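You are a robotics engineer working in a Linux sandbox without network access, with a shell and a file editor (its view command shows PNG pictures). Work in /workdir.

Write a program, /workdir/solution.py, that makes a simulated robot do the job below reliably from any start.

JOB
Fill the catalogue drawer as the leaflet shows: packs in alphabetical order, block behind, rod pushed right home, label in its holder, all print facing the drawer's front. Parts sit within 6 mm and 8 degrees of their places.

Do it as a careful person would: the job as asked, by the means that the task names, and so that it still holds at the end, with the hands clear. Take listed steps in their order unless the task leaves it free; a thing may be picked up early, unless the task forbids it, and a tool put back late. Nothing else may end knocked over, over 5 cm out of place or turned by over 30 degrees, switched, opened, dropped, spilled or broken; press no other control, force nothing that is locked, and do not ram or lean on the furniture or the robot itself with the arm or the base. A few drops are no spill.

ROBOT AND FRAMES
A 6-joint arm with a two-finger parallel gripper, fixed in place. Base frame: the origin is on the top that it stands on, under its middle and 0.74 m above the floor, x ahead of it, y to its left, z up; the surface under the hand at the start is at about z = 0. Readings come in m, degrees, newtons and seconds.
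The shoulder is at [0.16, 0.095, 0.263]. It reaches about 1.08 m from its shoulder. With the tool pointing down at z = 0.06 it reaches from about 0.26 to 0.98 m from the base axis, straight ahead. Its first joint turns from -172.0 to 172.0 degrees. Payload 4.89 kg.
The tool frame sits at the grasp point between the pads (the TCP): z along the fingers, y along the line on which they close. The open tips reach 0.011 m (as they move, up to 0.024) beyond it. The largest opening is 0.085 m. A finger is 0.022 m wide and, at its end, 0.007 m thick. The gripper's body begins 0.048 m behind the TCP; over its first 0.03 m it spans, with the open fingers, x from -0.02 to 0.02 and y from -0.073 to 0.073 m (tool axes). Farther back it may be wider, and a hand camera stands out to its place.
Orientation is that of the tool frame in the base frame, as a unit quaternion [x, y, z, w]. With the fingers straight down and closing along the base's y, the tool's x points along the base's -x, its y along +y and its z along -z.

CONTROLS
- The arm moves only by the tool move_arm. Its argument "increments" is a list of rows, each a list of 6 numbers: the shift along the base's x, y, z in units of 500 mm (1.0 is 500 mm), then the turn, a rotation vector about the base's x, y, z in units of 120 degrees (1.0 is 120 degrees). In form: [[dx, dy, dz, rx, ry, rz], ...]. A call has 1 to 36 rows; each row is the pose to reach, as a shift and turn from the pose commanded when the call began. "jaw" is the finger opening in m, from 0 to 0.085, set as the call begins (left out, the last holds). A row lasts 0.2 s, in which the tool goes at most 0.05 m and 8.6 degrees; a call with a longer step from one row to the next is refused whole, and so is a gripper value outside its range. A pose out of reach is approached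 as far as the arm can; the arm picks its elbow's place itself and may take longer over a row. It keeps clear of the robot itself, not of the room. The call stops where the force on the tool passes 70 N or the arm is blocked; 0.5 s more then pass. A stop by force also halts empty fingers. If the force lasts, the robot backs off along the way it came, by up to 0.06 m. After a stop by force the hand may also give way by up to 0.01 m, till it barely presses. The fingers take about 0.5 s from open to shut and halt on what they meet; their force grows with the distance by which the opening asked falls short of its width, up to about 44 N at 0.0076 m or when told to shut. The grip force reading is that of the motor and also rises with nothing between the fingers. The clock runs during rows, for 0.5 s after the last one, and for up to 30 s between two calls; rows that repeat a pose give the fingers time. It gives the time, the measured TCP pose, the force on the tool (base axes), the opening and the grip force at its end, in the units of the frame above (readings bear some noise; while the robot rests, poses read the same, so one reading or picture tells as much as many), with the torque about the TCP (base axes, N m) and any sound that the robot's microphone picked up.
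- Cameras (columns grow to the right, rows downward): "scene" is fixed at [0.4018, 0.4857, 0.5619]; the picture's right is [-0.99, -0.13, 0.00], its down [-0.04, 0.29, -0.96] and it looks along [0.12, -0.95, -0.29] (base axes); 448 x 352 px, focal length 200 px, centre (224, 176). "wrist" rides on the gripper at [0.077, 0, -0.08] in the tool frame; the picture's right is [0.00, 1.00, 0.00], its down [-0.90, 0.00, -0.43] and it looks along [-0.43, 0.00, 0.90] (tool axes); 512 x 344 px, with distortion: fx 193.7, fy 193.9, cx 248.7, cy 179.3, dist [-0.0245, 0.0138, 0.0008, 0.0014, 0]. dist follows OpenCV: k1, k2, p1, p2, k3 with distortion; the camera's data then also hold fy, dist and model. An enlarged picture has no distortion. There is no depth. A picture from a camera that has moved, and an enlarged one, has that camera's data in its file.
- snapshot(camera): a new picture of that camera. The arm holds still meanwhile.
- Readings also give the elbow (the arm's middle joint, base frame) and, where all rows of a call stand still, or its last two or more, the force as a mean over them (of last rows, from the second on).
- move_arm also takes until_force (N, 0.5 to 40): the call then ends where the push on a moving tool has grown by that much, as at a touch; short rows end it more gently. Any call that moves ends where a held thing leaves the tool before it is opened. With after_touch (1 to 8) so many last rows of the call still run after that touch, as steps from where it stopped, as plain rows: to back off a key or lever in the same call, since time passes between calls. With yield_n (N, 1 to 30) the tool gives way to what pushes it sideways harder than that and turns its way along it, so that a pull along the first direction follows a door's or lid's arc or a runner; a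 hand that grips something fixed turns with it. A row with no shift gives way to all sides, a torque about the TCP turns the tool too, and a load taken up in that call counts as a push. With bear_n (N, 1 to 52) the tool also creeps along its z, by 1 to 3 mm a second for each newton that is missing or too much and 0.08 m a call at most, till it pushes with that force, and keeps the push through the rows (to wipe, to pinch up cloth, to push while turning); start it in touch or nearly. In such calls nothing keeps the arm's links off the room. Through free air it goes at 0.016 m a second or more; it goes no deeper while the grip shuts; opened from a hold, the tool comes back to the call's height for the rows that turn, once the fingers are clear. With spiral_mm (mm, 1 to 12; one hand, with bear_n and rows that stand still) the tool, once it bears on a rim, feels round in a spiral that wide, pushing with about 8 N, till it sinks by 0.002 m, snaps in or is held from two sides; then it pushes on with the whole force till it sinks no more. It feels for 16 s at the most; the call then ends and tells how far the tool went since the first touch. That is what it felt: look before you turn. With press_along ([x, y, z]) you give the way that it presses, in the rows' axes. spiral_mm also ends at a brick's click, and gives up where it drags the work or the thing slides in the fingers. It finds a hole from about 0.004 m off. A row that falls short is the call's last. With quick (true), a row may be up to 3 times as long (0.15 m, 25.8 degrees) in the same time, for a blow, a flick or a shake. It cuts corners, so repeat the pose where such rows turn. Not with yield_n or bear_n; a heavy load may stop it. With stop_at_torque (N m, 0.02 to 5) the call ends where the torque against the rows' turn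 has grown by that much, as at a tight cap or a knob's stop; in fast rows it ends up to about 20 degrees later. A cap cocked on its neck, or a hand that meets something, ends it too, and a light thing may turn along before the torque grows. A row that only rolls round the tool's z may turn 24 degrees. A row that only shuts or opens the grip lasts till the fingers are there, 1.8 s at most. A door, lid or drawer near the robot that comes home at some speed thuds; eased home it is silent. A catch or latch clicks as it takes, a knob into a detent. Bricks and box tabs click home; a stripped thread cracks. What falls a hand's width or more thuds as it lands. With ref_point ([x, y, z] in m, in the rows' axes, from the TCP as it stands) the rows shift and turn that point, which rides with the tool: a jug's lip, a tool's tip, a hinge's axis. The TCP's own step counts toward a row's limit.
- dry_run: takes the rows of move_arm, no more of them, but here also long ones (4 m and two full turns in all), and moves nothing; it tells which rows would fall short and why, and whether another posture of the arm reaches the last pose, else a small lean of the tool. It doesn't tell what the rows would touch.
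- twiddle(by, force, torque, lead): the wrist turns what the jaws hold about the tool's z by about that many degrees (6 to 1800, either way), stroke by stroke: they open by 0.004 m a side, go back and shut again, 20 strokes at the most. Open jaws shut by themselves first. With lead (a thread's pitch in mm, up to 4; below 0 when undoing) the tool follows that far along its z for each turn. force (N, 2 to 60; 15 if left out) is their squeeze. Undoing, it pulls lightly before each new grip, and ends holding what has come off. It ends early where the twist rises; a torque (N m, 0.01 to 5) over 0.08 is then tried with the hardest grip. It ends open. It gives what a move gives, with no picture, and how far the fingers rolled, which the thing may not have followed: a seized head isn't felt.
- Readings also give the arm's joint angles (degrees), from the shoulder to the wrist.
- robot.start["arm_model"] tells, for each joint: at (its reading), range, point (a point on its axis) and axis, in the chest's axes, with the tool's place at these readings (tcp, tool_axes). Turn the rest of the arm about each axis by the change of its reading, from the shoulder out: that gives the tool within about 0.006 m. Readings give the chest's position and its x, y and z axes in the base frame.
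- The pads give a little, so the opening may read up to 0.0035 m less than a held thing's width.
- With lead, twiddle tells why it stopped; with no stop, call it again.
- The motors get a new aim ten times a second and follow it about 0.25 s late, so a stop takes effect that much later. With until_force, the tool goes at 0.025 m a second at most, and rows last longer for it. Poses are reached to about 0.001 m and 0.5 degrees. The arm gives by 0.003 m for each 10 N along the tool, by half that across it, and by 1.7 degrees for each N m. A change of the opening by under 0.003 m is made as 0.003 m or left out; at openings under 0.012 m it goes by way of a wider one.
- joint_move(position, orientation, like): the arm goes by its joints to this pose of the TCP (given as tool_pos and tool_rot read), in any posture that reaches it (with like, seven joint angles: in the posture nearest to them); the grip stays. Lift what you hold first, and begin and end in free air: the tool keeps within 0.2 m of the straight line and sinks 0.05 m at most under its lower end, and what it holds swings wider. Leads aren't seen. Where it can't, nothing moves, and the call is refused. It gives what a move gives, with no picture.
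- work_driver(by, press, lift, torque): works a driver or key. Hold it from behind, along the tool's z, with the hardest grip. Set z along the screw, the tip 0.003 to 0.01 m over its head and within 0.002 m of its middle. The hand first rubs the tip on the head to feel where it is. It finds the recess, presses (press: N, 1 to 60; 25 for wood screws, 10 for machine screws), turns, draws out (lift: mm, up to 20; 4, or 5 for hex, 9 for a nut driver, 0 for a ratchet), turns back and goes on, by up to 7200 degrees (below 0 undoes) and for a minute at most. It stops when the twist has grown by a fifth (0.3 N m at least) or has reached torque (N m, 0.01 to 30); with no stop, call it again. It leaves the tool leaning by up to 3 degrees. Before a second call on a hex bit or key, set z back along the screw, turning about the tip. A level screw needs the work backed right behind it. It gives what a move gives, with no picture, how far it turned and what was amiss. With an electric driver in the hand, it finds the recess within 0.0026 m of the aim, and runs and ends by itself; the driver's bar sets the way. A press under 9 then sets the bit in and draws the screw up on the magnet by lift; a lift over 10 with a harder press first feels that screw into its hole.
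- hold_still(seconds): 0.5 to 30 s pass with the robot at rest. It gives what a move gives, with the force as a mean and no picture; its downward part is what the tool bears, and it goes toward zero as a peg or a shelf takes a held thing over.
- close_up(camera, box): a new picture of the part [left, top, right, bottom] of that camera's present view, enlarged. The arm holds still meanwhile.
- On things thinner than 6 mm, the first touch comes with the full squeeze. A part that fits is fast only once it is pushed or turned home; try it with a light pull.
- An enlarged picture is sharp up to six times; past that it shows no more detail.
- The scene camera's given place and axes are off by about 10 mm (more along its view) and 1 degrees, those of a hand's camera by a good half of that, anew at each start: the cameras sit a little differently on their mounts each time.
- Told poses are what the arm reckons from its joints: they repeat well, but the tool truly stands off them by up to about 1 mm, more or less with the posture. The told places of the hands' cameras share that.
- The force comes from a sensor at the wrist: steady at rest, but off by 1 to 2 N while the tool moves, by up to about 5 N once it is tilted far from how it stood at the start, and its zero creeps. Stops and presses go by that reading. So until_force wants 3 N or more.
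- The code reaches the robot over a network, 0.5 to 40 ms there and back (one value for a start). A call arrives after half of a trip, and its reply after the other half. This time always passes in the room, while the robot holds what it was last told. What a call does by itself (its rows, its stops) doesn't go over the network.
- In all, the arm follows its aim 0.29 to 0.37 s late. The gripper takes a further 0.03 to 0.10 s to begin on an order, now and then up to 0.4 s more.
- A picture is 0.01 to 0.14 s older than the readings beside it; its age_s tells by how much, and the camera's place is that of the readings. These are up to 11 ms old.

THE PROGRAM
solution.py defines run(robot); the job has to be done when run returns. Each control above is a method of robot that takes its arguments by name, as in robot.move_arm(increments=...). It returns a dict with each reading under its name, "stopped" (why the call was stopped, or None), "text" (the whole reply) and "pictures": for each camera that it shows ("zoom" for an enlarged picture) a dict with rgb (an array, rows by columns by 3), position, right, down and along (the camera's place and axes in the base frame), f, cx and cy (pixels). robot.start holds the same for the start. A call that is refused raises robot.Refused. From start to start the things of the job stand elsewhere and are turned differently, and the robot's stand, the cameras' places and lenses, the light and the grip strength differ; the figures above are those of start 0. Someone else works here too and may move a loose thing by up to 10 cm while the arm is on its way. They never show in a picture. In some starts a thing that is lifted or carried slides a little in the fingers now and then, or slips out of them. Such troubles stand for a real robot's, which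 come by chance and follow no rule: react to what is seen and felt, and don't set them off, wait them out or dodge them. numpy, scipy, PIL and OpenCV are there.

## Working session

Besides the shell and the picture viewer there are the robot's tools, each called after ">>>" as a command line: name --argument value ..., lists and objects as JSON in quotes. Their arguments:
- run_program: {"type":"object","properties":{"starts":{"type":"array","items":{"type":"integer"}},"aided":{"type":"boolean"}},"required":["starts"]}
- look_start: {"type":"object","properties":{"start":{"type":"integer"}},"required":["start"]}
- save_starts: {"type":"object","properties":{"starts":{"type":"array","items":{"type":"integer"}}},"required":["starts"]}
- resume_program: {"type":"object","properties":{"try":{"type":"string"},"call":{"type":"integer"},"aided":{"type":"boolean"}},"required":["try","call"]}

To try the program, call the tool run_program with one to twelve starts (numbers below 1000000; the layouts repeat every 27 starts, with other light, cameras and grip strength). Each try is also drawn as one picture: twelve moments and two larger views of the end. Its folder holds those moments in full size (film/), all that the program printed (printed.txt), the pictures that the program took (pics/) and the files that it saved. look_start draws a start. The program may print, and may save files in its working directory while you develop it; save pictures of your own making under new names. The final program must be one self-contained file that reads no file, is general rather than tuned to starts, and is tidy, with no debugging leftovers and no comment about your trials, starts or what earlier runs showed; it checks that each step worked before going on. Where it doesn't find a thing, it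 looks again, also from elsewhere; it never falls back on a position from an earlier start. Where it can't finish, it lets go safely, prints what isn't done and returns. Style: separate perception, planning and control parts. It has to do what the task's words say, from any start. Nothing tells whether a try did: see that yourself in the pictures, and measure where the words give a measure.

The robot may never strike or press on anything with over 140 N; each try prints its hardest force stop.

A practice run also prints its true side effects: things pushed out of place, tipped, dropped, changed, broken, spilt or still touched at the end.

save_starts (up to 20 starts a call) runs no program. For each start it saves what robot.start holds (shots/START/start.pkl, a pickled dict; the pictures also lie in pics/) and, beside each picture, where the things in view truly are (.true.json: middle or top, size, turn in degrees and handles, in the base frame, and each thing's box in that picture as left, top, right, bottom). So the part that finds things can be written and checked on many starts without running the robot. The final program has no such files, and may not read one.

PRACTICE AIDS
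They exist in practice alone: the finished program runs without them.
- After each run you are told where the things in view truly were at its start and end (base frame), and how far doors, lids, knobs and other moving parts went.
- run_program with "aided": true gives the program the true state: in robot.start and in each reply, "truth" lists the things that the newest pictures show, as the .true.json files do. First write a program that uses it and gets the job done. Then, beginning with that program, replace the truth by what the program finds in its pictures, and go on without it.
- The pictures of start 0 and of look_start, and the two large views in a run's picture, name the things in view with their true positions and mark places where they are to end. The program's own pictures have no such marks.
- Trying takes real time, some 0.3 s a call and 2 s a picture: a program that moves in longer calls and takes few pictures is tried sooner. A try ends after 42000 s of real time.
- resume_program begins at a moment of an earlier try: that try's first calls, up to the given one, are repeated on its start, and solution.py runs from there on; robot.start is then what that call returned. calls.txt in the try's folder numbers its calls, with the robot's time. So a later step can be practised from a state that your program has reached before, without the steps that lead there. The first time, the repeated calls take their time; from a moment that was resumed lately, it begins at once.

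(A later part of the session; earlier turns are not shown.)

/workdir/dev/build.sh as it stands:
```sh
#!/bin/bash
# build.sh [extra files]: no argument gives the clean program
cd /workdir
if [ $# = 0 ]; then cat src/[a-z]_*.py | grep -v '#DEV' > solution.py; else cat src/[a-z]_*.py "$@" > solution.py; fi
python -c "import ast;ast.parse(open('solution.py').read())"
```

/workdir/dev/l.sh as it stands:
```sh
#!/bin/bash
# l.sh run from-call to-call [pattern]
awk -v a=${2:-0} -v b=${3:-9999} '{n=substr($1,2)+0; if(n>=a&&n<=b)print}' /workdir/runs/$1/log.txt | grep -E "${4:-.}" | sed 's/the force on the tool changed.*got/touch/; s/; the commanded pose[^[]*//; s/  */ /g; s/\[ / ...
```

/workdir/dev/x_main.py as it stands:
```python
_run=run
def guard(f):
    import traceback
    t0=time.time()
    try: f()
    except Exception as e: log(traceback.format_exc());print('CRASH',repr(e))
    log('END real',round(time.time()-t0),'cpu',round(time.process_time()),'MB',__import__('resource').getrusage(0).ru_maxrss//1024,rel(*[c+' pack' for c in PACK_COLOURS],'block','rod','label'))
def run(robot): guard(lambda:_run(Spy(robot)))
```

```bash
cd /workdir && cat src/f_job.py
```

```text
# ============================================================================
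# The job
# ============================================================================

# How far from its place in the drawer a part is looked for, as a twist.
IN_SLOT, IN_HOLDER = (0.004, 0.018, 0, 0, 0, 0.06), (0.008, 0, 0.014, 0, 0.6, 0)


class Hands:
    """Picks things up, carries them and puts them down."""

    def __init__(self, world, planner, arm, scout):
        self.world, self.planner, self.arm, self.scout = world, planner, arm, scout

    def grasp(self, thing, grip, way):
        """Comes down this way and shuts the fingers on the thing."""
        arm, tool = self.arm, thing.pose @ grip.approach
        self.planner.failed_grasps.append(tool)
        arm.move(way[:1], jaw=grip.opening)
        if arm.feel([*way, tool]) and not (grip.thin and apart(arm.pose, tool)[0] < 3 * MM):
            raise Setback(f"the fingers met something on the way to the {thing.name}", thing)
        if grip.thin:
            arm.set_jaw(grip.width + 8 * MM)
            if arm.feel([shift(z=-6 * MM) @ arm.aim], 3, 0.004):
                grazing = frame(arm.aim[:3, :3], apply(arm.pose, (0, 0, tip_reach(arm.gap) - tip_reach(grip.width))))
                arm.settle(shift(z=0.3 * MM) @ grazing, np.zeros(3), MM * tool[:3, 1])
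            arm.set_jaw(grip.width - 2 * MM)
        arm.set_jaw(0)
        log('gripped', thing.name, arm.gap, arm.force, tw(inverse(tool) @ arm.pose))  #DEV
        if not max(0.45 * grip.width, grip.width - 4 * MM) < arm.gap < grip.width + 4 * MM:
            arm.set_jaw(grip.opening)
            raise Setback(f"the fingers missed the {thing.name}", thing)
        self.planner.failed_grasps.pop()

    def take(self, thing, grips, serves):
        """Picks the thing up, just clear of the table. Returns False if none of the grips that serve can be taken."""
        arm, planner = self.arm, self.planner
        for _ in range(4):
            grip = planner.choose_grip(arm.aim, thing, thing.pose, grips, serves)
            if grip is None:
                return False
            planned = thing.pose
            arm.spread()
            arm.go(planner.pick(thing, planned, grip)[0][-1])
            self.scout.confirm(thing)
            if thing.shape.is_sheet and apart(planned, thing.pose)[0] < 5 * MM:
                thing.pose = planned  # a sheet is measured poorly from its edge
            ways = planner.pick(thing, thing.pose, grip)
            if ways and apart(planned, thing.pose)[1] < 20:
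                self.grasp(thing, grip, ways[0][::-1])
                arm.held, arm.grip = thing, grip
                arm.as_taken = arm.in_hand = grip.in_hand(arm.pose, thing.pose)
                arm.move(ways[1][:1], 0.08)
                return True
        raise Setback(f"the {thing.name} cannot be reached", thing)

    def let_go(self, opening):
        self.arm.held = None
        self.arm.set_jaw(opening)

    def set_down(self, spot):
        arm, thing = self.arm, self.arm.held
        empty, loaded = self.planner.pick(thing, spot, arm.grip)
        if self.planner.can_skim(arm.room(), arm.aim, loaded[0]):
            del loaded[1:]
        else:
            arm.go(loaded[-1])
            if thing is not self.world.label:
                self.scout.check_hand()
        arm.feel([*loaded[::-1], spot @ inverse(arm.in_hand)])
        self.let_go(arm.grip.opening)
        thing.pose = spot
        short = max(arm.aim[2, 3] - (spot @ arm.grip.approach)[2, 3], 0)
        arm.move([shift(z=short) @ pose for pose in empty], 0.08)

    def put_aside(self):
        """Sets what is held down on the nearest free spot."""
        arm, thing = self.arm, self.arm.held
        stances = [shift(z=drop) @ stance for stance in sum(stages(self.world, thing), ())
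                   for drop in (0, 0.006, 0.012, 0.018)]
        for spot in self.planner.spots(thing, list(filter(arm.grip.suits, stances))[:1], 0.04):
            if self.planner.pick(thing, spot, arm.grip):
                self.set_down(spot)
                thing.lose()
                return
        raise Setback(f"there is no room for the {thing.name}")

    def drag(self, thing):
        """Draws a thing that no grip can reach into the open, with the shut fingertips on its top."""
        arm, plan = self.arm, self.planner.drag(thing)
        if plan is None:
            raise Setback(f"the {thing.name} cannot be reached", thing)
        way, offset = plan
        arm.go(way[0])
        arm.set_jaw(0)
        arm.feel(way[1:], 4, 0.012)
        log('DRAG', offset * 1000, arm.force)  #DEV
        arm.stroke(offset)

    def fetch(self, thing, grips, course):
        """Gets the thing into the hand so that it can follow its course, if need be by way of other spots."""
        serves = functools.cache(lambda grip: self.planner.delivers(thing, grip, course))
        for _ in range(5):
            if thing is self.world.label:
                self.scout.check_print()
            if self.take(thing, [grip for grip in grips if grip.suits(thing.pose)], serves):
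                return
            detour = self.planner.detour(thing, list(filter(serves, plainest(grips, 12))))
            if detour is None:
                self.drag(thing)
            elif self.take(thing, detour[0], bool):
                self.set_down(detour[1])
            self.scout.locate(thing)
        raise Setback(f"the {thing.name} cannot be picked up where it lies", thing)

    def take_hold(self, thing, grips):
        """Grips a part that sits in the drawer, without lifting it. Returns the grip."""
        arm = self.arm
        for grip in sorted(grips, key=lambda grip: grip.cost + self.planner.travel(arm.aim, thing.pose @ grip.hold)):
            way = self.planner.room(grip.opening, ignore=[thing]).way_out(thing.pose @ grip.approach, -MM)
            if way:
                arm.go(way[-1])
                self.grasp(thing, grip, way[::-1])
                return grip
        raise Setback(f"the {thing.name} cannot be reached", self.world.drawer)

    def push(self, thing, courses, force):
        """Pushes a part in the drawer to its stop with the shut fingers."""
        arm, poses = self.arm, self.planner.push(thing, courses)
        if poses is None:
            raise Setback(f"the {thing.name} cannot be reached", self.world.drawer)
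        arm.go(poses[0])
        arm.set_jaw(0)
        if arm.feel(poses[:-1]):
            raise Setback(f"the fingers met something on the way to the {thing.name}", self.world.drawer)
        arm.feel(poses[-1:], force, 0.008)
        log('pushed', arm.force @ self.world.drawer.pose[:3, :3], tw(inverse(poses[-1]) @ arm.pose))  #DEV
        arm.move(poses[-2::-1], 0.08)

    def feed(self, length, unloaded):
        """Moves the held rod on into the drawer, giving way to what presses it sideways."""
        arm, axes = self.arm, self.world.drawer.pose[:3, :3]
        start, offset = arm.aim, np.zeros(3)
        for offset[1] in np.linspace(0, length, 2 + int(length / 0.014))[1:]:
            stuck = arm.feel([frame(position=axes @ offset) @ start], 7, 0.012)
            load = (arm.force - unloaded) @ axes
            log('feed', load, offset * 1000)  #DEV
            offset += 0.3 * MM * (load - load.clip(-0.8, 0.8))
            if stuck:
                break

    def slide_drawer(self, spot):
        arm, drawer = self.arm, self.world.drawer
        plan = self.planner.slide(spot)
        if plan is None:
            raise Setback("there is no free way to slide the drawer", drawer)
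        grip, poses = plan
        arm.spread()
        arm.go(shift(z=0.09) @ drawer.pose @ grip.approach)
        self.scout.confirm(drawer)
        self.grasp(drawer, grip, [shift(z=0.03) @ drawer.pose @ grip.approach])
        stopped = arm.follow([[pose @ grip.hold for pose in poses[1:]]], 0.025)
        self.world.put(drawer, upright(arm.pose @ inverse(grip.hold)))
        self.let_go(grip.opening)
        arm.move([shift(z=0.09) @ arm.aim], 0.08)
        self.scout.confirm(drawer)
        if stopped:
            raise Setback(stopped, drawer)


class Job:
    """The leaflet's steps. Each checks its result and can be begun again after a setback."""

    def __init__(self, robot):
        self.robot, self.world = robot, World()
        self.planner = Planner(self.world, Kinematics(robot.start))
        self.arm = Arm(robot, self.planner)
        self.scout = Scout(robot, self.world, self.planner, self.arm)
        self.hands = Hands(self.world, self.planner, self.arm, self.scout)
        self.drawer_home = None

    def make_room(self, is_handy):
        """Slides the drawer to where the arm can work on it."""
        if not is_handy():
            if self.drawer_home is None:
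                self.drawer_home = self.world.drawer.pose
            self.hands.slide_drawer(self.planner.handy_spot(is_handy))

    def aimed(self, course):
        """The tool poses at which the held thing follows this course."""
        return [self.world.drawer.pose @ step @ inverse(self.arm.in_hand) for step in course]

    def check_hand(self):
        thing = self.arm.held
        if not self.scout.check_hand():
            self.hands.put_aside()
            raise Setback(f"the {thing.name} sat badly in the fingers", thing)

    def bring(self, thing, grips, course):
        """Holds the thing at the start of its course, and sees that the drawer is there."""
        if self.arm.held is not thing:
            self.make_room(lambda: self.planner.can_deliver(thing, grips, course))
            self.hands.fetch(thing, grips, course)
        self.arm.go(self.aimed(course)[0])
        self.scout.confirm(self.world.drawer)

    def is_in_slot(self, thing, rank):
        """Near enough for the next part to nudge it home. The block may face either way."""
        distance, angle = apart(thing.pose, self.world.drawer.pose @ slot(rank))
        return distance < (11 if rank else 19) * MM and (angle < 6 or thing is self.world.block and angle > 174)

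    def lower(self, poses):
        """Takes the held part down into the drawer, then along its floor. From a wall, it feels for the opening."""
        arm, axes, bottom = self.arm, self.world.drawer.pose[:3, :2], poses[-3]
        for number, offset in enumerate(trials((0, -2.5, 2.5, -5, 5), (0, -1.8), 0.7)):
            aside = frame(position=axes @ offset)
            above = [shift(z=arm.aim[2, 3] + 3 * MM - bottom[2, 3]) @ aside @ bottom] if number else poses[:-3]
            if number:
                arm.move([shift(z=3 * MM) @ arm.aim], 0.02)
            landed = arm.feel([*above, aside @ bottom])
            height = arm.pose[2, 3] - bottom[2, 3]
            log('lowered', offset * 1000, landed, round(height * 1000, 1))  #DEV
            if height < 0.012:
                arm.feel([shift(z=landed * (height + 3 * MM)) @ aside @ pose for pose in poses[-2:]])
                return
        arm.move([shift(z=poses[0][2, 3] - arm.aim[2, 3]) @ arm.aim], 0.05)
        raise Setback(f"the {arm.held.name} met something on its way in", self.world.drawer)

    def stand_in_drawer(self, rank):
        """Files the pack of this rank, or after the packs the block."""
        arm, world = self.arm, self.world
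        thing = [*world.packs, world.block][rank]
        grips, course = (block_grips(), block_course()) if thing is world.block else (pack_grips(), pack_course(rank))
        if arm.held or not self.is_in_slot(thing, rank):
            self.bring(thing, grips, course)
            self.check_hand()
            self.lower(self.aimed(course))
            self.hands.let_go(arm.grip.width + 4 * MM)
            thing.pose = world.drawer.pose @ slot(rank)
            arm.move([arm.aim @ shift(z=-0.035)], 0.03)
        self.scout.view_drawer(apply(slot(rank), thing.shape.middle))
        if self.scout.measure(thing, slot(rank), IN_SLOT) is None or not self.is_in_slot(thing, rank):
            raise Setback(f"the {thing.name} does not stand in its place", thing)
        world.filed.append(thing)

    def start_rod(self):
        """Puts the rod's point through the hole in the front."""
        arm, rod, drawer = self.arm, self.world.rod, self.world.drawer
        course = rod_course()
        if not arm.held:
            self.make_room(self.planner.can_thread)
        self.bring(rod, rod_grips(), course)
        arm.move(self.aimed(course)[1:2])
        if arm.feel(self.aimed(course)[2:3]):
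            raise Setback("the rod met something before the drawer")
        self.check_hand()
        before, axes = self.aimed(course)[3], drawer.pose[:3, :3]
        for across, up in trials((0, -3, 3), (0, -3, 3, -6, 6), 2.5):
            aside = shift(y=across) @ about(shift(z=0.018), turn("y", np.degrees(up / ROD_HALF)))
            arm.settle(before @ aside, apply(arm.in_hand, (ROD_HALF, 0, 0)), -4 * MM * axes[:, 1])
            outside, unloaded = arm.aim, arm.force
            log('settled', tw(inverse(drawer.pose @ course[3]) @ rod.pose))  #DEV
            if self.rod_enters(unloaded):
                self.hands.feed(ROD_STARTED - self.world.rod_depth, unloaded)
                self.hands.let_go(0.014)
                self.world.filed.append(rod)
                arm.move([frame(position=-0.01 * axes[:, 1]) @ arm.aim @ shift(z=-0.03)], 0.03)
                return
            arm.move([outside], 0.02)
        arm.move(self.aimed(course)[2:3], 0.05)
        self.hands.put_aside()
        raise Setback("the rod does not find the hole", drawer, rod)

    def rod_enters(self, unloaded):
        """Pushes the rod at the front. It is in the hole if it goes on lightly, or holds against a light pull."""
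        arm, world, forward = self.arm, self.world, self.world.drawer.pose[:3, 1]
        for inside in [frame(position=0.012 * forward) @ arm.aim] * 2:
            arm.feel([inside], 3, 0.006)
            log('touch', world.rod_depth * 1000, (arm.force - unloaded) @ world.drawer.pose[:3, :3])  #DEV
            if world.rod_depth > 3.5 * MM or (arm.force - unloaded) @ forward > 1:
                break
        else:
            return False
        self.hands.feed(0.016 - world.rod_depth, unloaded)
        push = (unloaded - arm.force) @ forward
        arm.move([frame(position=-0.004 * forward) @ arm.aim], 0.01)
        log('pull', (arm.force - unloaded) @ world.drawer.pose[:3, :3])  #DEV
        return push < 2.5 or (arm.force - unloaded) @ forward > 1.2

    def see_rod(self):
        """How far the rod is seen to be in. While most of it is out, it hangs a little."""
        depth = self.world.rod_depth
        self.scout.view_drawer((0, (depth - ROD_HOME) / 2, HOLE_HEIGHT), (0.45 * (depth > 0.13), -0.15, 1))
        hole = shift(x=ROD_HALF - depth + INNER_FRONT / 2)
        place = rod_at(depth, DROOP * (depth < 0.12))
        if self.scout.measure(self.world.rod, place, [0.025, 0.001, 0, 0, 0, 0.05], hole) is None:
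            raise Setback("the rod is not to be seen in its hole", self.world.drawer)
        return self.world.rod_depth

    def thread_rod(self):
        """Holds the rod level by its knob and feeds it through the packs into the block."""
        arm, rod, drawer = self.arm, self.world.rod, self.world.drawer
        depth = self.see_rod()
        if depth > ROD_THREADED - 8 * MM:
            return
        grip = self.hands.take_hold(rod, [grip for grip in knob_grips() if self.planner.delivers(rod, grip, knob_course()[1:])])
        unloaded = arm.force
        arm.move([drawer.pose @ rod_at(depth) @ grip.hold], 0.01)
        self.hands.feed(ROD_THREADED + 2 * MM - depth, unloaded)
        rod.pose = arm.pose @ inverse(grip.hold)
        self.hands.let_go(grip.width + 8 * MM)
        arm.move([frame(position=-0.015 * drawer.pose[:3, 1]) @ arm.aim], 0.03)
        if self.see_rod() < ROD_THREADED - 8 * MM:
            raise Setback("the rod is stuck on its way through the packs")

    def push_rod(self):
        world = self.world
        self.hands.push(world.rod, push_courses(), 8)
        world.rod.pose = world.drawer.pose @ rod_at(ROD_HOME)
        if self.see_rod() < ROD_HOME - 1.5 * MM:
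            raise Setback("the rod is not right home")

    def close_up_packs(self):
        """The rod takes the packs along; moving the block forward brings them back to their places."""
        arm, world, drawer = self.arm, self.world, self.world.drawer
        for slack in np.array([1.5, 2.5, 3.5, 4.5]) * MM:
            self.scout.view_drawer(drawer.shape.middle)
            first, last = (self.scout.measure(world.packs[rank], slot(rank), IN_SLOT) for rank in (0, 4))
            if first is None or last is None:
                raise Setback("the packs are not to be seen in the drawer", drawer)
            if first[1, 3] < 4 * MM:
                return
            world.block.pose = drawer.pose @ slot(4) @ shift(y=last[1, 3] + PACK_THICKNESS)
            grip = self.hands.take_hold(world.block, follower_grips())
            arm.feel([frame(position=-(first[1, 3] + slack) * drawer.pose[:3, 1]) @ arm.aim], 9, 0.004)
            log('closed', arm.force @ drawer.pose[:3, :3], arm.gap)  #DEV
            self.hands.let_go(grip.opening)
            self.scout.view_drawer(drawer.shape.middle)
            self.push_rod()
        raise Setback("the packs stand too far back")

    def insert_label(self):
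        arm, label, drawer = self.arm, self.world.label, self.world.drawer
        course, grips = label_course(), label_grips() if abs(label.pose[2, 1]) < 0.25 else lying_label_grips()
        for back in np.array([0, 0, 1, -1]) * MM:
            self.bring(label, grips, course)
            if self.label_enters([shift(y=back) @ step for step in course]):
                self.hands.let_go(arm.grip.width + 8 * MM)
                self.world.filed.append(label)
                arm.move([shift(z=0.02) @ arm.aim], 0.03)
                return
            arm.move([shift(z=0.025) @ arm.aim], 0.02)
        self.hands.put_aside()
        raise Setback("the label does not go into its holder", drawer, label)

    def label_enters(self, course):
        """Takes the held label along its course by touch. Returns whether it went into the holder."""
        arm, label, axes = self.arm, self.world.label, self.world.drawer.pose[:3, :3]
        arm.move(self.aimed(course)[:1], 0.05)
        if arm.feel(self.aimed(course)[1:2], 3.5, 0.006):
            arm.in_hand = inverse(arm.pose) @ shift(z=FRONT_HEIGHT - label.pose[2, 3]) @ label.pose
        log('stood', (label.pose[2, 3] - FRONT_HEIGHT) * 1000)  #DEV
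        over, dipped, at_back, past_side, level, inside = self.aimed(course)[2:]
        arm.move([shift(z=0.008) @ arm.aim, over], 0.03)
        unloaded = arm.force
        if arm.feel([dipped], 4, 0.012):
            return False
        arm.move([at_back], 0.005)
        arm.creep(past_side, unloaded)
        aside = frame(position=axes[:, 0] * ((arm.pose - past_side)[:3, 3] @ axes[:, 0] + LABEL_OVERRUN - 0.3 * MM))
        log('side', aside[:3, 3] @ axes * 1000, (arm.force - unloaded) @ axes)  #DEV
        arm.move([blend(arm.pose, aside @ level, 0.45)], 0.01)
        arm.feel([aside @ level, aside @ inside], 3, 0.004)
        for reach in np.array([1.5, 2.2, 0]) * MM:
            log('inserted', tw(inverse(self.world.drawer.pose @ course[-1]) @ label.pose), arm.force @ axes)  #DEV
            if apart(arm.pose, aside @ inside)[0] < 0.011:
                arm.feel([aside @ inside], 5, 0.006)
                return apart(arm.pose, aside @ inside)[0] < 0.007 and arm.is_checked(-3 * MM * axes[:, 1], unloaded)
            if reach:
                arm.rub(axes[:, :2], (MM, reach))
        return False

    def fit_label(self):
        """Puts the label in its holder, and presses it down if it has not slid down by itself."""
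        world, label = self.world, self.world.label
        if label not in world.filed:
            self.insert_label()
        for _ in range(3):
            self.scout.view_drawer(apply(LABEL_PLACE, label.shape.middle), (0, -0.6, 1))
            raised = shift(z=0.011) @ LABEL_PLACE
            offset = self.scout.measure(label, raised, IN_HOLDER, frame(position=label.shape.middle))
            if offset is None or apart(offset, np.eye(4))[1] > 10:
                world.filed.remove(label)
                raise Setback("the label does not sit in its holder", label if offset is None else world.drawer)
            if (raised @ offset)[2, 3] < HOLDER_SEAT + 2.5 * MM:
                return
            self.hands.push(label, press_courses(), 8)
        world.filed.remove(label)
        raise Setback("the label does not go down in its holder")

    def restore_drawer(self):
        """Slides the drawer back to where it stood."""
        drawer = self.world.drawer
        if self.drawer_home is not None:
            middle = frame(position=drawer.shape.middle)
            distance, angle = apart(drawer.pose @ middle, self.drawer_home @ middle)
            if distance > 0.03 or angle > 20:
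                self.hands.slide_drawer(self.drawer_home)

    def inspect(self):
        """Looks the filled drawer over, and sets right what has shifted."""
        self.close_up_packs()
        if self.see_rod() < ROD_HOME - 1.5 * MM:
            self.push_rod()
        self.fit_label()

    def withdraw(self):
        """Puts down what is still held and takes the hand clear."""
        if self.arm.held:
            self.hands.put_aside()
        self.arm.rise()

    def persist(self, step, *needed):
        """Carries a step out; after a setback, finds what is in doubt and tries again."""
        in_doubt = []
        for attempts_left in range(15, -1, -1):
            try:
                while in_doubt := in_doubt or [thing for thing in needed if thing.pose is None]:
                    if in_doubt[0] not in self.world.filed and in_doubt[0] is not self.arm.held:
                        self.scout.locate(in_doubt[0])
                    del in_doubt[0]
                return step()
            except Setback as setback:
                in_doubt += [thing for thing in setback.in_doubt or needed if thing not in in_doubt]
                if not attempts_left:
                    raise
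            except (ArithmeticError, LookupError, TypeError, ValueError, cv2.error) as error:
                import traceback; log('Error', traceback.format_exc())  #DEV
                in_doubt = [thing for thing in (*needed, self.world.drawer) if thing.pose is not None]
                if not attempts_left:
                    raise Setback(f"what was seen made no sense ({error})") from error

    def steps(self):
        """What is to be done, in order: its name, how, and the things that it needs."""
        world = self.world
        return [("finding the things", self.scout.survey),
                ("calibrating the camera", self.scout.calibrate),
                ("looking at the parts", self.scout.take_stock),
                *[(f"filing the {thing.name}", functools.partial(self.stand_in_drawer, rank), thing)
                  for rank, thing in enumerate([*world.packs, world.block])],
                ("starting the rod", self.start_rod, world.rod),
                ("threading the rod", self.thread_rod),
                ("pushing the rod home", self.push_rod),
                ("closing up the packs", self.close_up_packs),
                ("fitting the label", self.fit_label, world.label),
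                ("putting the drawer back", self.restore_drawer),
                ("the last check", self.inspect, world.label)]

    def run(self):
        left = self.steps()
        try:
            while left:
                self.persist(*left[0][1:])
                del left[0]
            print("The drawer is filled.")
        except Setback as setback:
            print(f"Gave up because {setback}. Not done: {', '.join(step[0] for step in left)}.")
        try:
            self.persist(self.withdraw)
        except Setback as setback:
            print(f"The hand could not be cleared because {setback}.")


def run(robot):
    Job(robot).run()
```

```bash
cd /workdir && cat src/e_control.py
```

```text
# ============================================================================
# Control
# ============================================================================

def paced(poses, speed):
    """Rows that run through the poses, in runs short enough for one call that start and end gently."""
    lengths = np.array([apart(*pair) for pair in zip(poses, poses[1:])]) / (0.2 * speed, 7.5)
    clock = np.r_[0, np.cumsum(lengths.max(1) + 1e-9)]
    runs = int(max(clock[-1] / 32, lengths[:, 1].sum() / 21)) + 1
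    count = int(np.ceil(clock[-1] / runs)) + 2
    paces = np.minimum(np.minimum(np.arange(1, count + 1), np.arange(count, 0, -1)), 3)
    for run_ in range(runs):
        places = np.interp((run_ + np.cumsum(paces) / paces.sum()) * clock[-1] / runs, clock, range(len(poses)))
        yield [blend(poses[int(place)], poses[min(int(place) + 1, len(poses) - 1)], place % 1) for place in places]


class Arm:
    """Sends the robot its moves, and keeps the pose last commanded and the last readings."""

    def __init__(self, robot, planner):
        self.robot, self.planner = robot, planner
        self.held = self.grip = self.as_taken = self.in_hand = None
        self.read(robot.start)
        self.aim = self.pose

    def read(self, reply):
        self.pose = frame(Rotation.from_quat(reply["tool_rot"]).as_matrix(), reply["tool_pos"])
        self.gap, self.force = reply["finger_gap"], np.array(reply["force"])
        if self.held:
            self.held.pose = self.pose @ self.in_hand

    def increments(self, rows):
        """The rows as the robot takes them; the rotation vector runs on past a half turn."""
        increments, last = [], np.zeros(3)
        for row in rows:
            vector = Rotation.from_matrix(row[:3, :3] @ self.aim[:3, :3].T).as_rotvec(degrees=True)
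            last = min(vector, vector - 360 * unit(vector), key=lambda choice: np.linalg.norm(choice - last))
            increments.append(np.r_[(row[:3, 3] - self.aim[:3, 3]) / 0.5, last / 120].tolist())
        return increments

    def can_run(self, route):
        """Asks the robot whether it can take this route without meeting itself."""
        rows = route[::-(1 + len(route) // 30)][::-1]
        try:
            return "would fall short" not in self.robot.dry_run(increments=self.increments(rows))["text"]
        except self.robot.Refused:
            return False

    def send(self, rows, **options):
        """One call of the robot. Returns why it was stopped, or None."""
        try:
            reply = self.robot.move_arm(increments=self.increments(rows), **options)
        except self.robot.Refused as refusal:
            raise Setback(f"a move was refused ({refusal})") from refusal
        self.read(reply)
        if "bear_n" in options or reply["stopped"] and "measured" in reply["stopped"]:
            self.aim = self.pose
        elif reply["stopped"]:
            passed = [blend(first, second, share) for first, second in zip([self.aim, *rows], rows)
                      for share in np.linspace(0, 1, 12)]
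            self.aim = min(passed, key=lambda pose: apart(pose, self.pose)[0])
        else:
            self.aim = rows[-1]
        distance, angle = apart(self.aim, self.pose)
        if "jaw" not in options and (distance > 3 * MM or angle > 3):
            log('SHORT', round(distance, 4), round(angle, 1), self.planner.kinematics.joints(self.aim, False), reply['joint angles'], reply['text'][:300].replace(chr(10), '|'))  #DEV
            if np.linalg.norm(self.force) < 6:
                self.aim = self.pose
            return reply["stopped"] or "the arm fell short"
        return reply["stopped"]

    def follow(self, legs, speed, **options):
        """Runs through each leg, a list of poses, without a halt. Returns why it was stopped, or None."""
        calls, last = [[]], self.aim
        for leg in legs:
            for rows in paced([last, *leg], speed):
                if calls[-1] and (len(calls[-1]) + len(rows) > 36 or apart(calls[-1][0], rows[-1])[1] > 60):
                    calls.append([])
                calls[-1] += rows
            last = leg[-1]
        for rows in calls:
            stopped = self.send(rows, **options)
            if self.held and self.gap < 0.45 * self.grip.width:
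                lost, self.held = self.held, None
                lost.lose()
                raise Setback(f"the {lost.name} slipped out of the fingers", lost)
            if stopped:
                return stopped
        return None

    def move(self, poses, speed=0.22, **options):
        """Along straight lines from pose to pose."""
        stopped = self.follow([[pose] for pose in poses], speed, **options)
        if stopped:
            raise Setback(stopped)

    def feel(self, poses, force=5, speed=0.025):
        """Moves slowly. Returns whether something was touched on the way."""
        return bool(self.follow([[pose] for pose in poses], speed, until_force=force))

    def creep(self, pose, unloaded):
        """Goes toward a pose in small steps, reading the force at rest. Returns whether more than friction held it up."""
        start, way = self.aim, unit((pose - self.aim)[:3, 3])
        for share in np.linspace(0, 1, 2 + int(apart(start, pose)[0] / (0.7 * MM)))[1:]:
            self.send([blend(start, pose, share)] * 2)
            load = unloaded - self.force
            log('creep', round((self.pose - start)[:3, 3] @ way * 1000, 1), round(load @ way, 1), round(np.linalg.norm(np.cross(load, way)), 1))  #DEV
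            if load @ way > 1.4 + 0.55 * np.linalg.norm(np.cross(load, way)):
                return True
        return False

    def is_checked(self, offset, unloaded):
        """Tries lightly whether something keeps the hand from going this way, and comes back."""
        start = self.aim
        checked = self.creep(frame(position=offset) @ start, unloaded)
        self.move([start], 0.01)
        return checked

    def rub(self, axes, reaches):
        """Bears down lightly and slides about in a figure of eight, this far along these two axes."""
        rows = [frame(position=axes @ (np.sin([2 * angle, angle]) * reaches)) @ self.aim
                for angle in np.linspace(0, 2 * np.pi, 21)[1:]]
        self.send(rows, bear_n=3, press_along=[0, 0, -1])

    def stroke(self, offset):
        """Bears down, goes this way and lifts off."""
        rows = [frame(position=offset * share) @ self.aim for share in np.linspace(0, 1, 20)]
        self.send(rows, bear_n=6, press_along=[0, 0, -1])
        self.follow([[shift(z=0.04) @ self.aim]], 0.05)
        self.aim = self.pose

    def set_jaw(self, opening):
        self.send([self.aim] * 3, jaw=float(np.clip(opening, 0, OPEN)))

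    def room(self):
        return self.planner.room(self.gap, self.held, self.in_hand)

    def rise(self):
        """Up to cruising height."""
        room = self.room()
        lack = CRUISE - room.lowest(self.aim)
        if lack > 0.004:
            margin = min(room.clearance(self.aim), 0) - 2 * MM
            self.move(room.way_out(self.aim, margin) or [shift(z=lack) @ self.aim], 0.08)

    def spread(self):
        """Opens empty fingers fully, clear of the table, so that they leave the view free."""
        if not self.held and self.gap < OPEN - 0.005:
            self.rise()
            self.set_jaw(OPEN)

    def go(self, *poses):
        """To the first of these poses at cruising height to which there is a free way."""
        self.rise()
        routes = (route for pose in poses for route in itertools.islice(self.room().routes(self.aim, pose), 12))
        first = next(routes, None)
        if first is None:
            raise Setback("the arm finds no free way")
        route = next(filter(self.can_run, itertools.chain([first], routes)), first)
        stopped = self.follow([route], 0.22)
        if stopped:
            raise Setback(stopped)
        if len(route) > 6:
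            self.aim = blend(self.aim, self.pose, 0.25)

    def settle(self, pose, point, backing):
        """Brings a point of the tool frame closely to its place, coming from the backing side each time."""
        aim = pose
        for _ in range(5):
            self.move([frame(position=backing) @ aim, aim], 0.02)
            miss = apply(pose, point) - apply(self.pose, point)
            miss -= unit(backing) * (miss @ unit(backing))
            if np.linalg.norm(miss) < 0.3 * MM:
                break
            aim = frame(position=0.9 * miss) @ aim


class Scout:
    """Points the hand camera at things and keeps their poses in the world up to date."""

    def __init__(self, robot, world, planner, arm):
        self.robot, self.world, self.planner, self.arm = robot, world, planner, arm
        self.lens = Lens(robot.start["pictures"]["wrist"], arm.pose)
        self.wide = []

    def shoot(self, points=None):
        """The camera's whole view, or a close-up that holds these points."""
        if points is None:
            picture = self.robot.snapshot(camera="wrist")["pictures"]["wrist"]
        else:
            box = self.lens.window(self.arm.pose, points)
            picture = self.robot.close_up(camera="wrist", box=box)["pictures"]["zoom"]
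        shot = Shot(picture, self.lens, self.arm.pose, self.arm.gap)
        self.lens.mounts.append(inverse(shot.tool) @ shot.told)
        return shot

    def look(self, thing, target, **wishes):
        """Brings the camera to a place from which it sees this point of the thing."""
        self.arm.spread()
        target = np.maximum(target, (-np.inf, -np.inf, 0.025))
        screens = [solid for solid in self.world.solids(self.arm.held, *self.world.with_(thing))
                   if not hidden(target[None], target + MM * UP, [solid])[0]]
        views = self.planner.views(self.arm.room(), self.arm.aim, self.lens.mount, target, screens, **wishes)
        self.arm.go(*itertools.islice(views, 8))

    def face(self, thing, pose, focus=None, **wishes):
        """A close-up of the thing, thought to have this pose, from a place chosen for it."""
        if thing.shape.is_sheet:
            wishes = {"wanted": UP - 0.55 * pose[:3, 1] * (1, 1, 0), "distance": 0.25}
        self.look(thing, apply(pose, thing.shape.middle if focus is None else focus), **wishes)
        return self.shoot(apply(pose, thing.shape.corners))

    def surround(self, thing, place):
        """Close-ups from three sides of a place where the thing may lie."""
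        shots = []
        for heading in (60, 180, 300):
            self.look(thing, place, wanted=(turn("z", heading) @ turn("y", 28))[:3, 2])
            shots.append(self.shoot(place + max(thing.shape.radius + 0.02, 0.07) * np.vstack([np.eye(3), -np.eye(3)])))
        return shots

    def sweep(self, offset=0):
        """Wide pictures of the whole table."""
        headings = np.arange(-78, 79 - offset, 26) + offset
        self.wide = []
        for heading in headings[::-1] if self.arm.pose[1, 3] > 0 else headings:
            with contextlib.suppress(Setback):
                self.arm.go(*self.planner.lookouts(heading))
            self.wide.append(self.shoot())

    def survey(self):
        """Finds the larger things, and roughly the camera's place on the hand."""
        world = self.world
        larger = (world.drawer, world.leaflet, *world.packs, world.block)
        for thing in larger:
            thing.pose = None
        self.sweep()
        self.lens.learn_table(self.wide)
        calibrate_on_fingers(HandShot(self.wide))
        for thing in larger:
            thing.pose = next(iter(find(self.wide, thing, world, thing.stances)), None)
            if world.drawer.pose is None:
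                raise Setback("the drawer is not to be found")
        self.locate(world.drawer)

    def calibrate(self):
        """Finds the camera's true place on the hand from four views of the drawer."""
        drawer = self.world.drawer
        heading = bearing(-self.arm.pose[:3, 0])
        shots = [self.face(drawer, drawer.pose, heading=heading + spin, distance=distance)
                 for spin, distance in ((0, 0.21), (100, 0.4), (180, 0.21), (280, 0.4))]
        fingers = self.shoot(apply(self.arm.pose, [(0, y, z) for y in (-0.062, 0.062) for z in (-0.02, 0.012)]))
        pose = calibrate_on_thing(HandShot([fingers]), shots, drawer.shape, drawer.pose, self.world.solids(drawer))
        if pose is None:
            raise Setback("the drawer did not stay in its place while it was looked at", drawer)
        drawer.pose = pose

    def take_stock(self):
        """Looks closely at each loose thing; the small ones are found only now."""
        for thing in self.world.loose:
            if not self.is_there(thing):
                thing.pose = None
                self.seek(thing, thing.stances)
        for thing in (*self.world.packs, self.world.block):
            if thing.pose is None:
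                self.hunt(thing)
        self.world.mark_table()

    def adopt(self, thing, shots, poses, enough, tolerance=0):
        """Takes the best of these poses for the thing's own, if the shots bear it out."""
        shape, solids = self.world.figure(thing)
        turns = [(np.eye(4), 0), *((half, NEAR_TIE) for half in thing.lookalikes)]
        fits = [(likeness(shots, shape, pose @ half, solids, tolerance) - doubt, pose @ half)
                for pose in poses for half, doubt in turns if self.world.is_plausible(thing, pose @ half)]
        score, pose = max(fits, key=lambda fit: fit[0], default=(0, None))
        DEV['fits'] = fits  #DEV
        if score <= enough or is_mistaken(shots, thing, pose, solids):
            return False
        self.world.put(thing, pose)
        return True

    def accept(self, thing, shot, found, enough, tolerance=0):
        """The same for what a search of one shot has found."""
        shape, solids = self.world.figure(thing)
        found = sorted(found, key=lambda entry: not self.world.is_plausible(thing, entry[1]))
        poses = [refine([shot], shape, pose, pivot, [0.003, 0.003, 0.0008 * shape.radius, 0.0005, 0.0005, 0.03], solids)
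                 for _, pose, pivot in found[:3]]
        return self.adopt(thing, [shot], poses, enough, tolerance)

    def track(self, thing, shot=None):
        """Looks from here whether the thing is still about where it was; if so, updates its pose."""
        shot = shot or self.shoot(apply(thing.pose, thing.shape.corners))
        shape, solids = self.world.figure(thing)
        found = search([shot], shape, [(thing.pose, level_pivot(shape, thing.pose))], on_table(0.014, 8), solids)
        return self.accept(thing, shot, found, thing.enough - 0.1, 0.3 * MM * shape.is_sheet)

    def confirm(self, thing, shot=None):
        if not self.track(thing, shot):
            raise Setback(f"the {thing.name} is not where it was", thing)

    def is_there(self, thing):
        """Goes to see whether the thing is about where it is thought to be."""
        with contextlib.suppress(Setback):
            return thing.pose is not None and self.track(thing, self.face(thing, thing.pose))
        return False

    def seek(self, thing, stances):
        """Looks closely at each place where the wide pictures may show the thing."""
        world = self.world
        shape, solids = world.figure(thing)
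        likely = find(self.wide, thing, world, stances)[:4]
        if thing.holder and thing.holder.pose is not None:
            likely[:0] = [thing.holder.pose @ turn("z", side) @ thing.stances[0] for side in (0, 180)[:1 + shape.is_sheet]]
        for pose in likely:
            with contextlib.suppress(Setback):
                shot, place = self.face(thing, pose), apply(pose, thing.shape.middle)
                found = search_round([shot], shape, place, stances, solids)
                if self.accept(thing, shot, found, thing.enough - 0.03) and self.verify(thing):
                    return True
        return False

    def verify(self, thing):
        """One view does not tell whether a loose thing lies level; more views do."""
        return not thing.slants or thing.is_in_holder or self.study(thing, thing.middle)

    def study(self, thing, place, caution=0.1):
        """Sees from three sides whether the thing rests as it was thought to, or else lies askew near this place."""
        shots, (shape, solids), thought = self.surround(thing, place), self.world.figure(thing), thing.pose
        enough = thing.enough + 0.1
        if thought is not None and self.adopt(thing, shots, fit_freely(shots, shape, [thought], solids), enough, MM):
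            low, high = (np.sort(apply(pose, shape.points)[:, 2]) for pose in (thought, thing.pose))
            if (high - low).max() < 2.5 * MM and apart(thought, thing.pose)[1] < 90:
                thing.pose = thought
            return True
        thing.pose = None
        place = colour_centre(shots, thing, self.world, place)
        log('askew at', place * 1000)  #DEV
        return self.adopt(thing, shots, search_askew(shots, shape, place, thing.slants, solids), enough + caution, MM)

    def hunt(self, thing):
        """Looks for a thing that is gone: nearby, then all over the table. Returns whether it was found."""
        world = self.world
        unlike = [other for other in world.things if other is not world.leaflet and thing.marks[0] not in other.marks]
        if thing.lost_at is not None:
            self.look(thing, thing.lost_at, distance=0.35)
        self.wide = [self.shoot()]
        for offset, count, caution in ((None, 2, 0.1), (13, 3, 0.1), (0, 3, 0)):
            if offset is not None:
                self.sweep(offset)
            if self.seek(thing, thing.stances + thing.fallen):
                return True
            for place in colour_peaks(self.wide, thing, world, 0.05, world.solids(*unlike), count * bool(thing.slants)):
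                with contextlib.suppress(Setback):
                    if self.study(thing, place, caution):
                        return True
        return False

    def locate(self, thing):
        """Finds the thing anew, and those that have moved with it or that it has struck."""
        if thing.pose is not None:
            thing.lost_at = thing.middle * (1, 1, 0)
            if self.is_there(thing) and self.verify(thing):
                return
        if thing is not self.world.drawer:
            thing.pose = None
        gone = [thing]
        for other in self.world.loose_near(thing.lost_at) if thing.lost_at is not None else ():
            if not self.is_there(other):
                other.lose()
                gone.insert(0 if other is thing.holder else len(gone), other)
        if thing not in [other for other in gone if self.hunt(other)]:
            raise Setback(f"the {thing.name} is not to be found", thing)

    def check_hand(self):
        """Measures how the held thing sits between the pads. Returns whether it was recognised there."""
        arm, thing = self.arm, self.arm.held
        points = apply(arm.as_taken, thing.shape.points)
        parts, slips, least = [points[:, 0] > -0.02], PART_SLIPS, 0
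        if thing is self.world.rod:
            parts, slips, least = [side * thing.shape.points[:, 0] > 0.075 for side in (1, -1)], ROD_SLIPS, 3.5 * MM
        shots = [self.shoot(apply(arm.pose, points[part])) for part in parts]
        in_hand, score = fit_in_hand(shots, thing.shape, arm.as_taken, slips)
        DEV['hand'] = score, shots, in_hand  #DEV
        if score < 0.21:
            return False
        arm.in_hand = in_hand if np.abs(apply(in_hand, thing.shape.points) - points).max() > least else arm.as_taken
        thing.pose = arm.pose @ arm.in_hand
        return True

    def check_print(self):
        """Sets the label's pose so that its printed side is where it is seen, or else underneath."""
        label = self.world.label
        for side in (label.pose, label.pose @ turn("z", 180)):
            shot = self.face(label, side)
            self.track(label, shot)
            poses = [label.pose @ half for half in (np.eye(4), *half_turns(LABEL_HEIGHT))]
            for pose in poses:
                if stripe_shows(shot, pose):
                    label.pose = pose
                    return
        label.pose = max(poses, key=lambda pose: pose[2, 1])
        if label.pose[2, 1] < 0.2:
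            raise Setback("the label's print is not to be seen", label)

    def view_drawer(self, focus, wanted=UP):
        """Looks at this point of the drawer from the wanted side, both in the drawer's frame."""
        drawer = self.world.drawer
        self.confirm(drawer, self.face(drawer, drawer.pose, focus, wanted=drawer.pose[:3, :3] @ wanted))

    def measure(self, thing, place, spans, pivot=np.eye(4)):
        """From here: how the thing stands against its place in the drawer, or None if it is not near there."""
        expected, solids = self.world.drawer.pose @ place, self.world.solids(thing)
        shot = self.shoot(apply(expected, thing.shape.corners))
        pose = search([shot], thing.shape, [(expected, pivot)], spans, solids, steps=8)[0][1]
        pose = refine([shot], thing.shape, pose, pivot, np.array(spans) / 3 + 1e-4, solids)
        log('measure', thing.name, round(likeness([shot], thing.shape, pose, solids), 2), tw(inverse(expected) @ pose), rel(thing.name)); draw(shot, [(thing.shape, pose)], 'in', solids)  #DEV
        if likeness([shot], thing.shape, pose, solids) < 0.2:
            return None
        thing.pose = pose
        return inverse(expected) @ pose
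```

```bash
cd /workdir && cat dev/db.sh dev/o.sh dev/ends.py; ls dev
```

```text
#!/bin/bash
cd /workdir; dev/build.sh dev/hooks.py dev/x_main.py "$@"; sed -i 's/range(15, -1, -1)/range(11, -1, -1)/' solution.py
#!/bin/bash
# o.sh NNN: overview of a batch
cd /workdir; for d in runs/$1_*; do r=$(basename $d); echo "== $r"; dev/l.sh $r 0 9999 'SETBACK|CHAOS|Error|askew|DRAG|SHORT' | cut -c1-100 | uniq -f2 -c | sed 's/^ *1 //' | head -${2:-14}; done; python dev/ends.py $1 | tail -8 | sed -n "1p;7,8p"
import glob,re,sys,numpy as np
np.set_printoptions(precision=1,suppress=True,linewidth=200)
T=np.array([[0,30.8+24.8*i,52+2*(i==5)] for i in range(6)]+[[0,78.7,17],[0,-1.85,81]])
E=[];N=[]
for f in sorted(sum((glob.glob(f'/workdir/runs/{a}*/log.txt') for a in sys.argv[1:]),[])):
    l=[x for x in open(f) if 'END' in x]
    if not l: continue
    R=[[float(v) for v in m.split()] for m in re.findall(r'R\[([^\]]*)\]',l[0])]
    if len(R)==8: E.append(np.linalg.norm(np.array(R)-T,axis=1));N.append(f.split('/')[-2])
E=np.array(E);ok=E.max(1)<20
print(len(E),ok.sum());print(np.sort(E[ok],axis=0)[-6:]);print([N[i] for i in np.argsort(-E.max(1)*ok)[:4]])
base0.py
build.sh
collect.py
db.sh
ed.py
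ends.py
fing.py
from.sh
fuzz.py
fz_draw.py
hist.py
hooks.py
l.sh
lab.sh
layouts.pkl
layouts.py
lib.py
measure.py
mklayouts.py
mont.py
moved.py
o.sh
off.pkl
ortho0.py
rb.sh
showdata.py
slips.py
src_v2
src_v3
src_v4
src_v5
stat3.py
t_askew.py
t_cal.py
t_col.py
t_find.py
t_fing.py
t_fing2.py
t_hand.py
t_hand2.py
t_hand3.py
t_lab.py
t_lab2.py
t_plan.py
t_rod.py
t_route.py
t_survey.py
t_v.py
tri.py
x_chaos.py
x_drawer.py
x_main.py
x_resume.py
```

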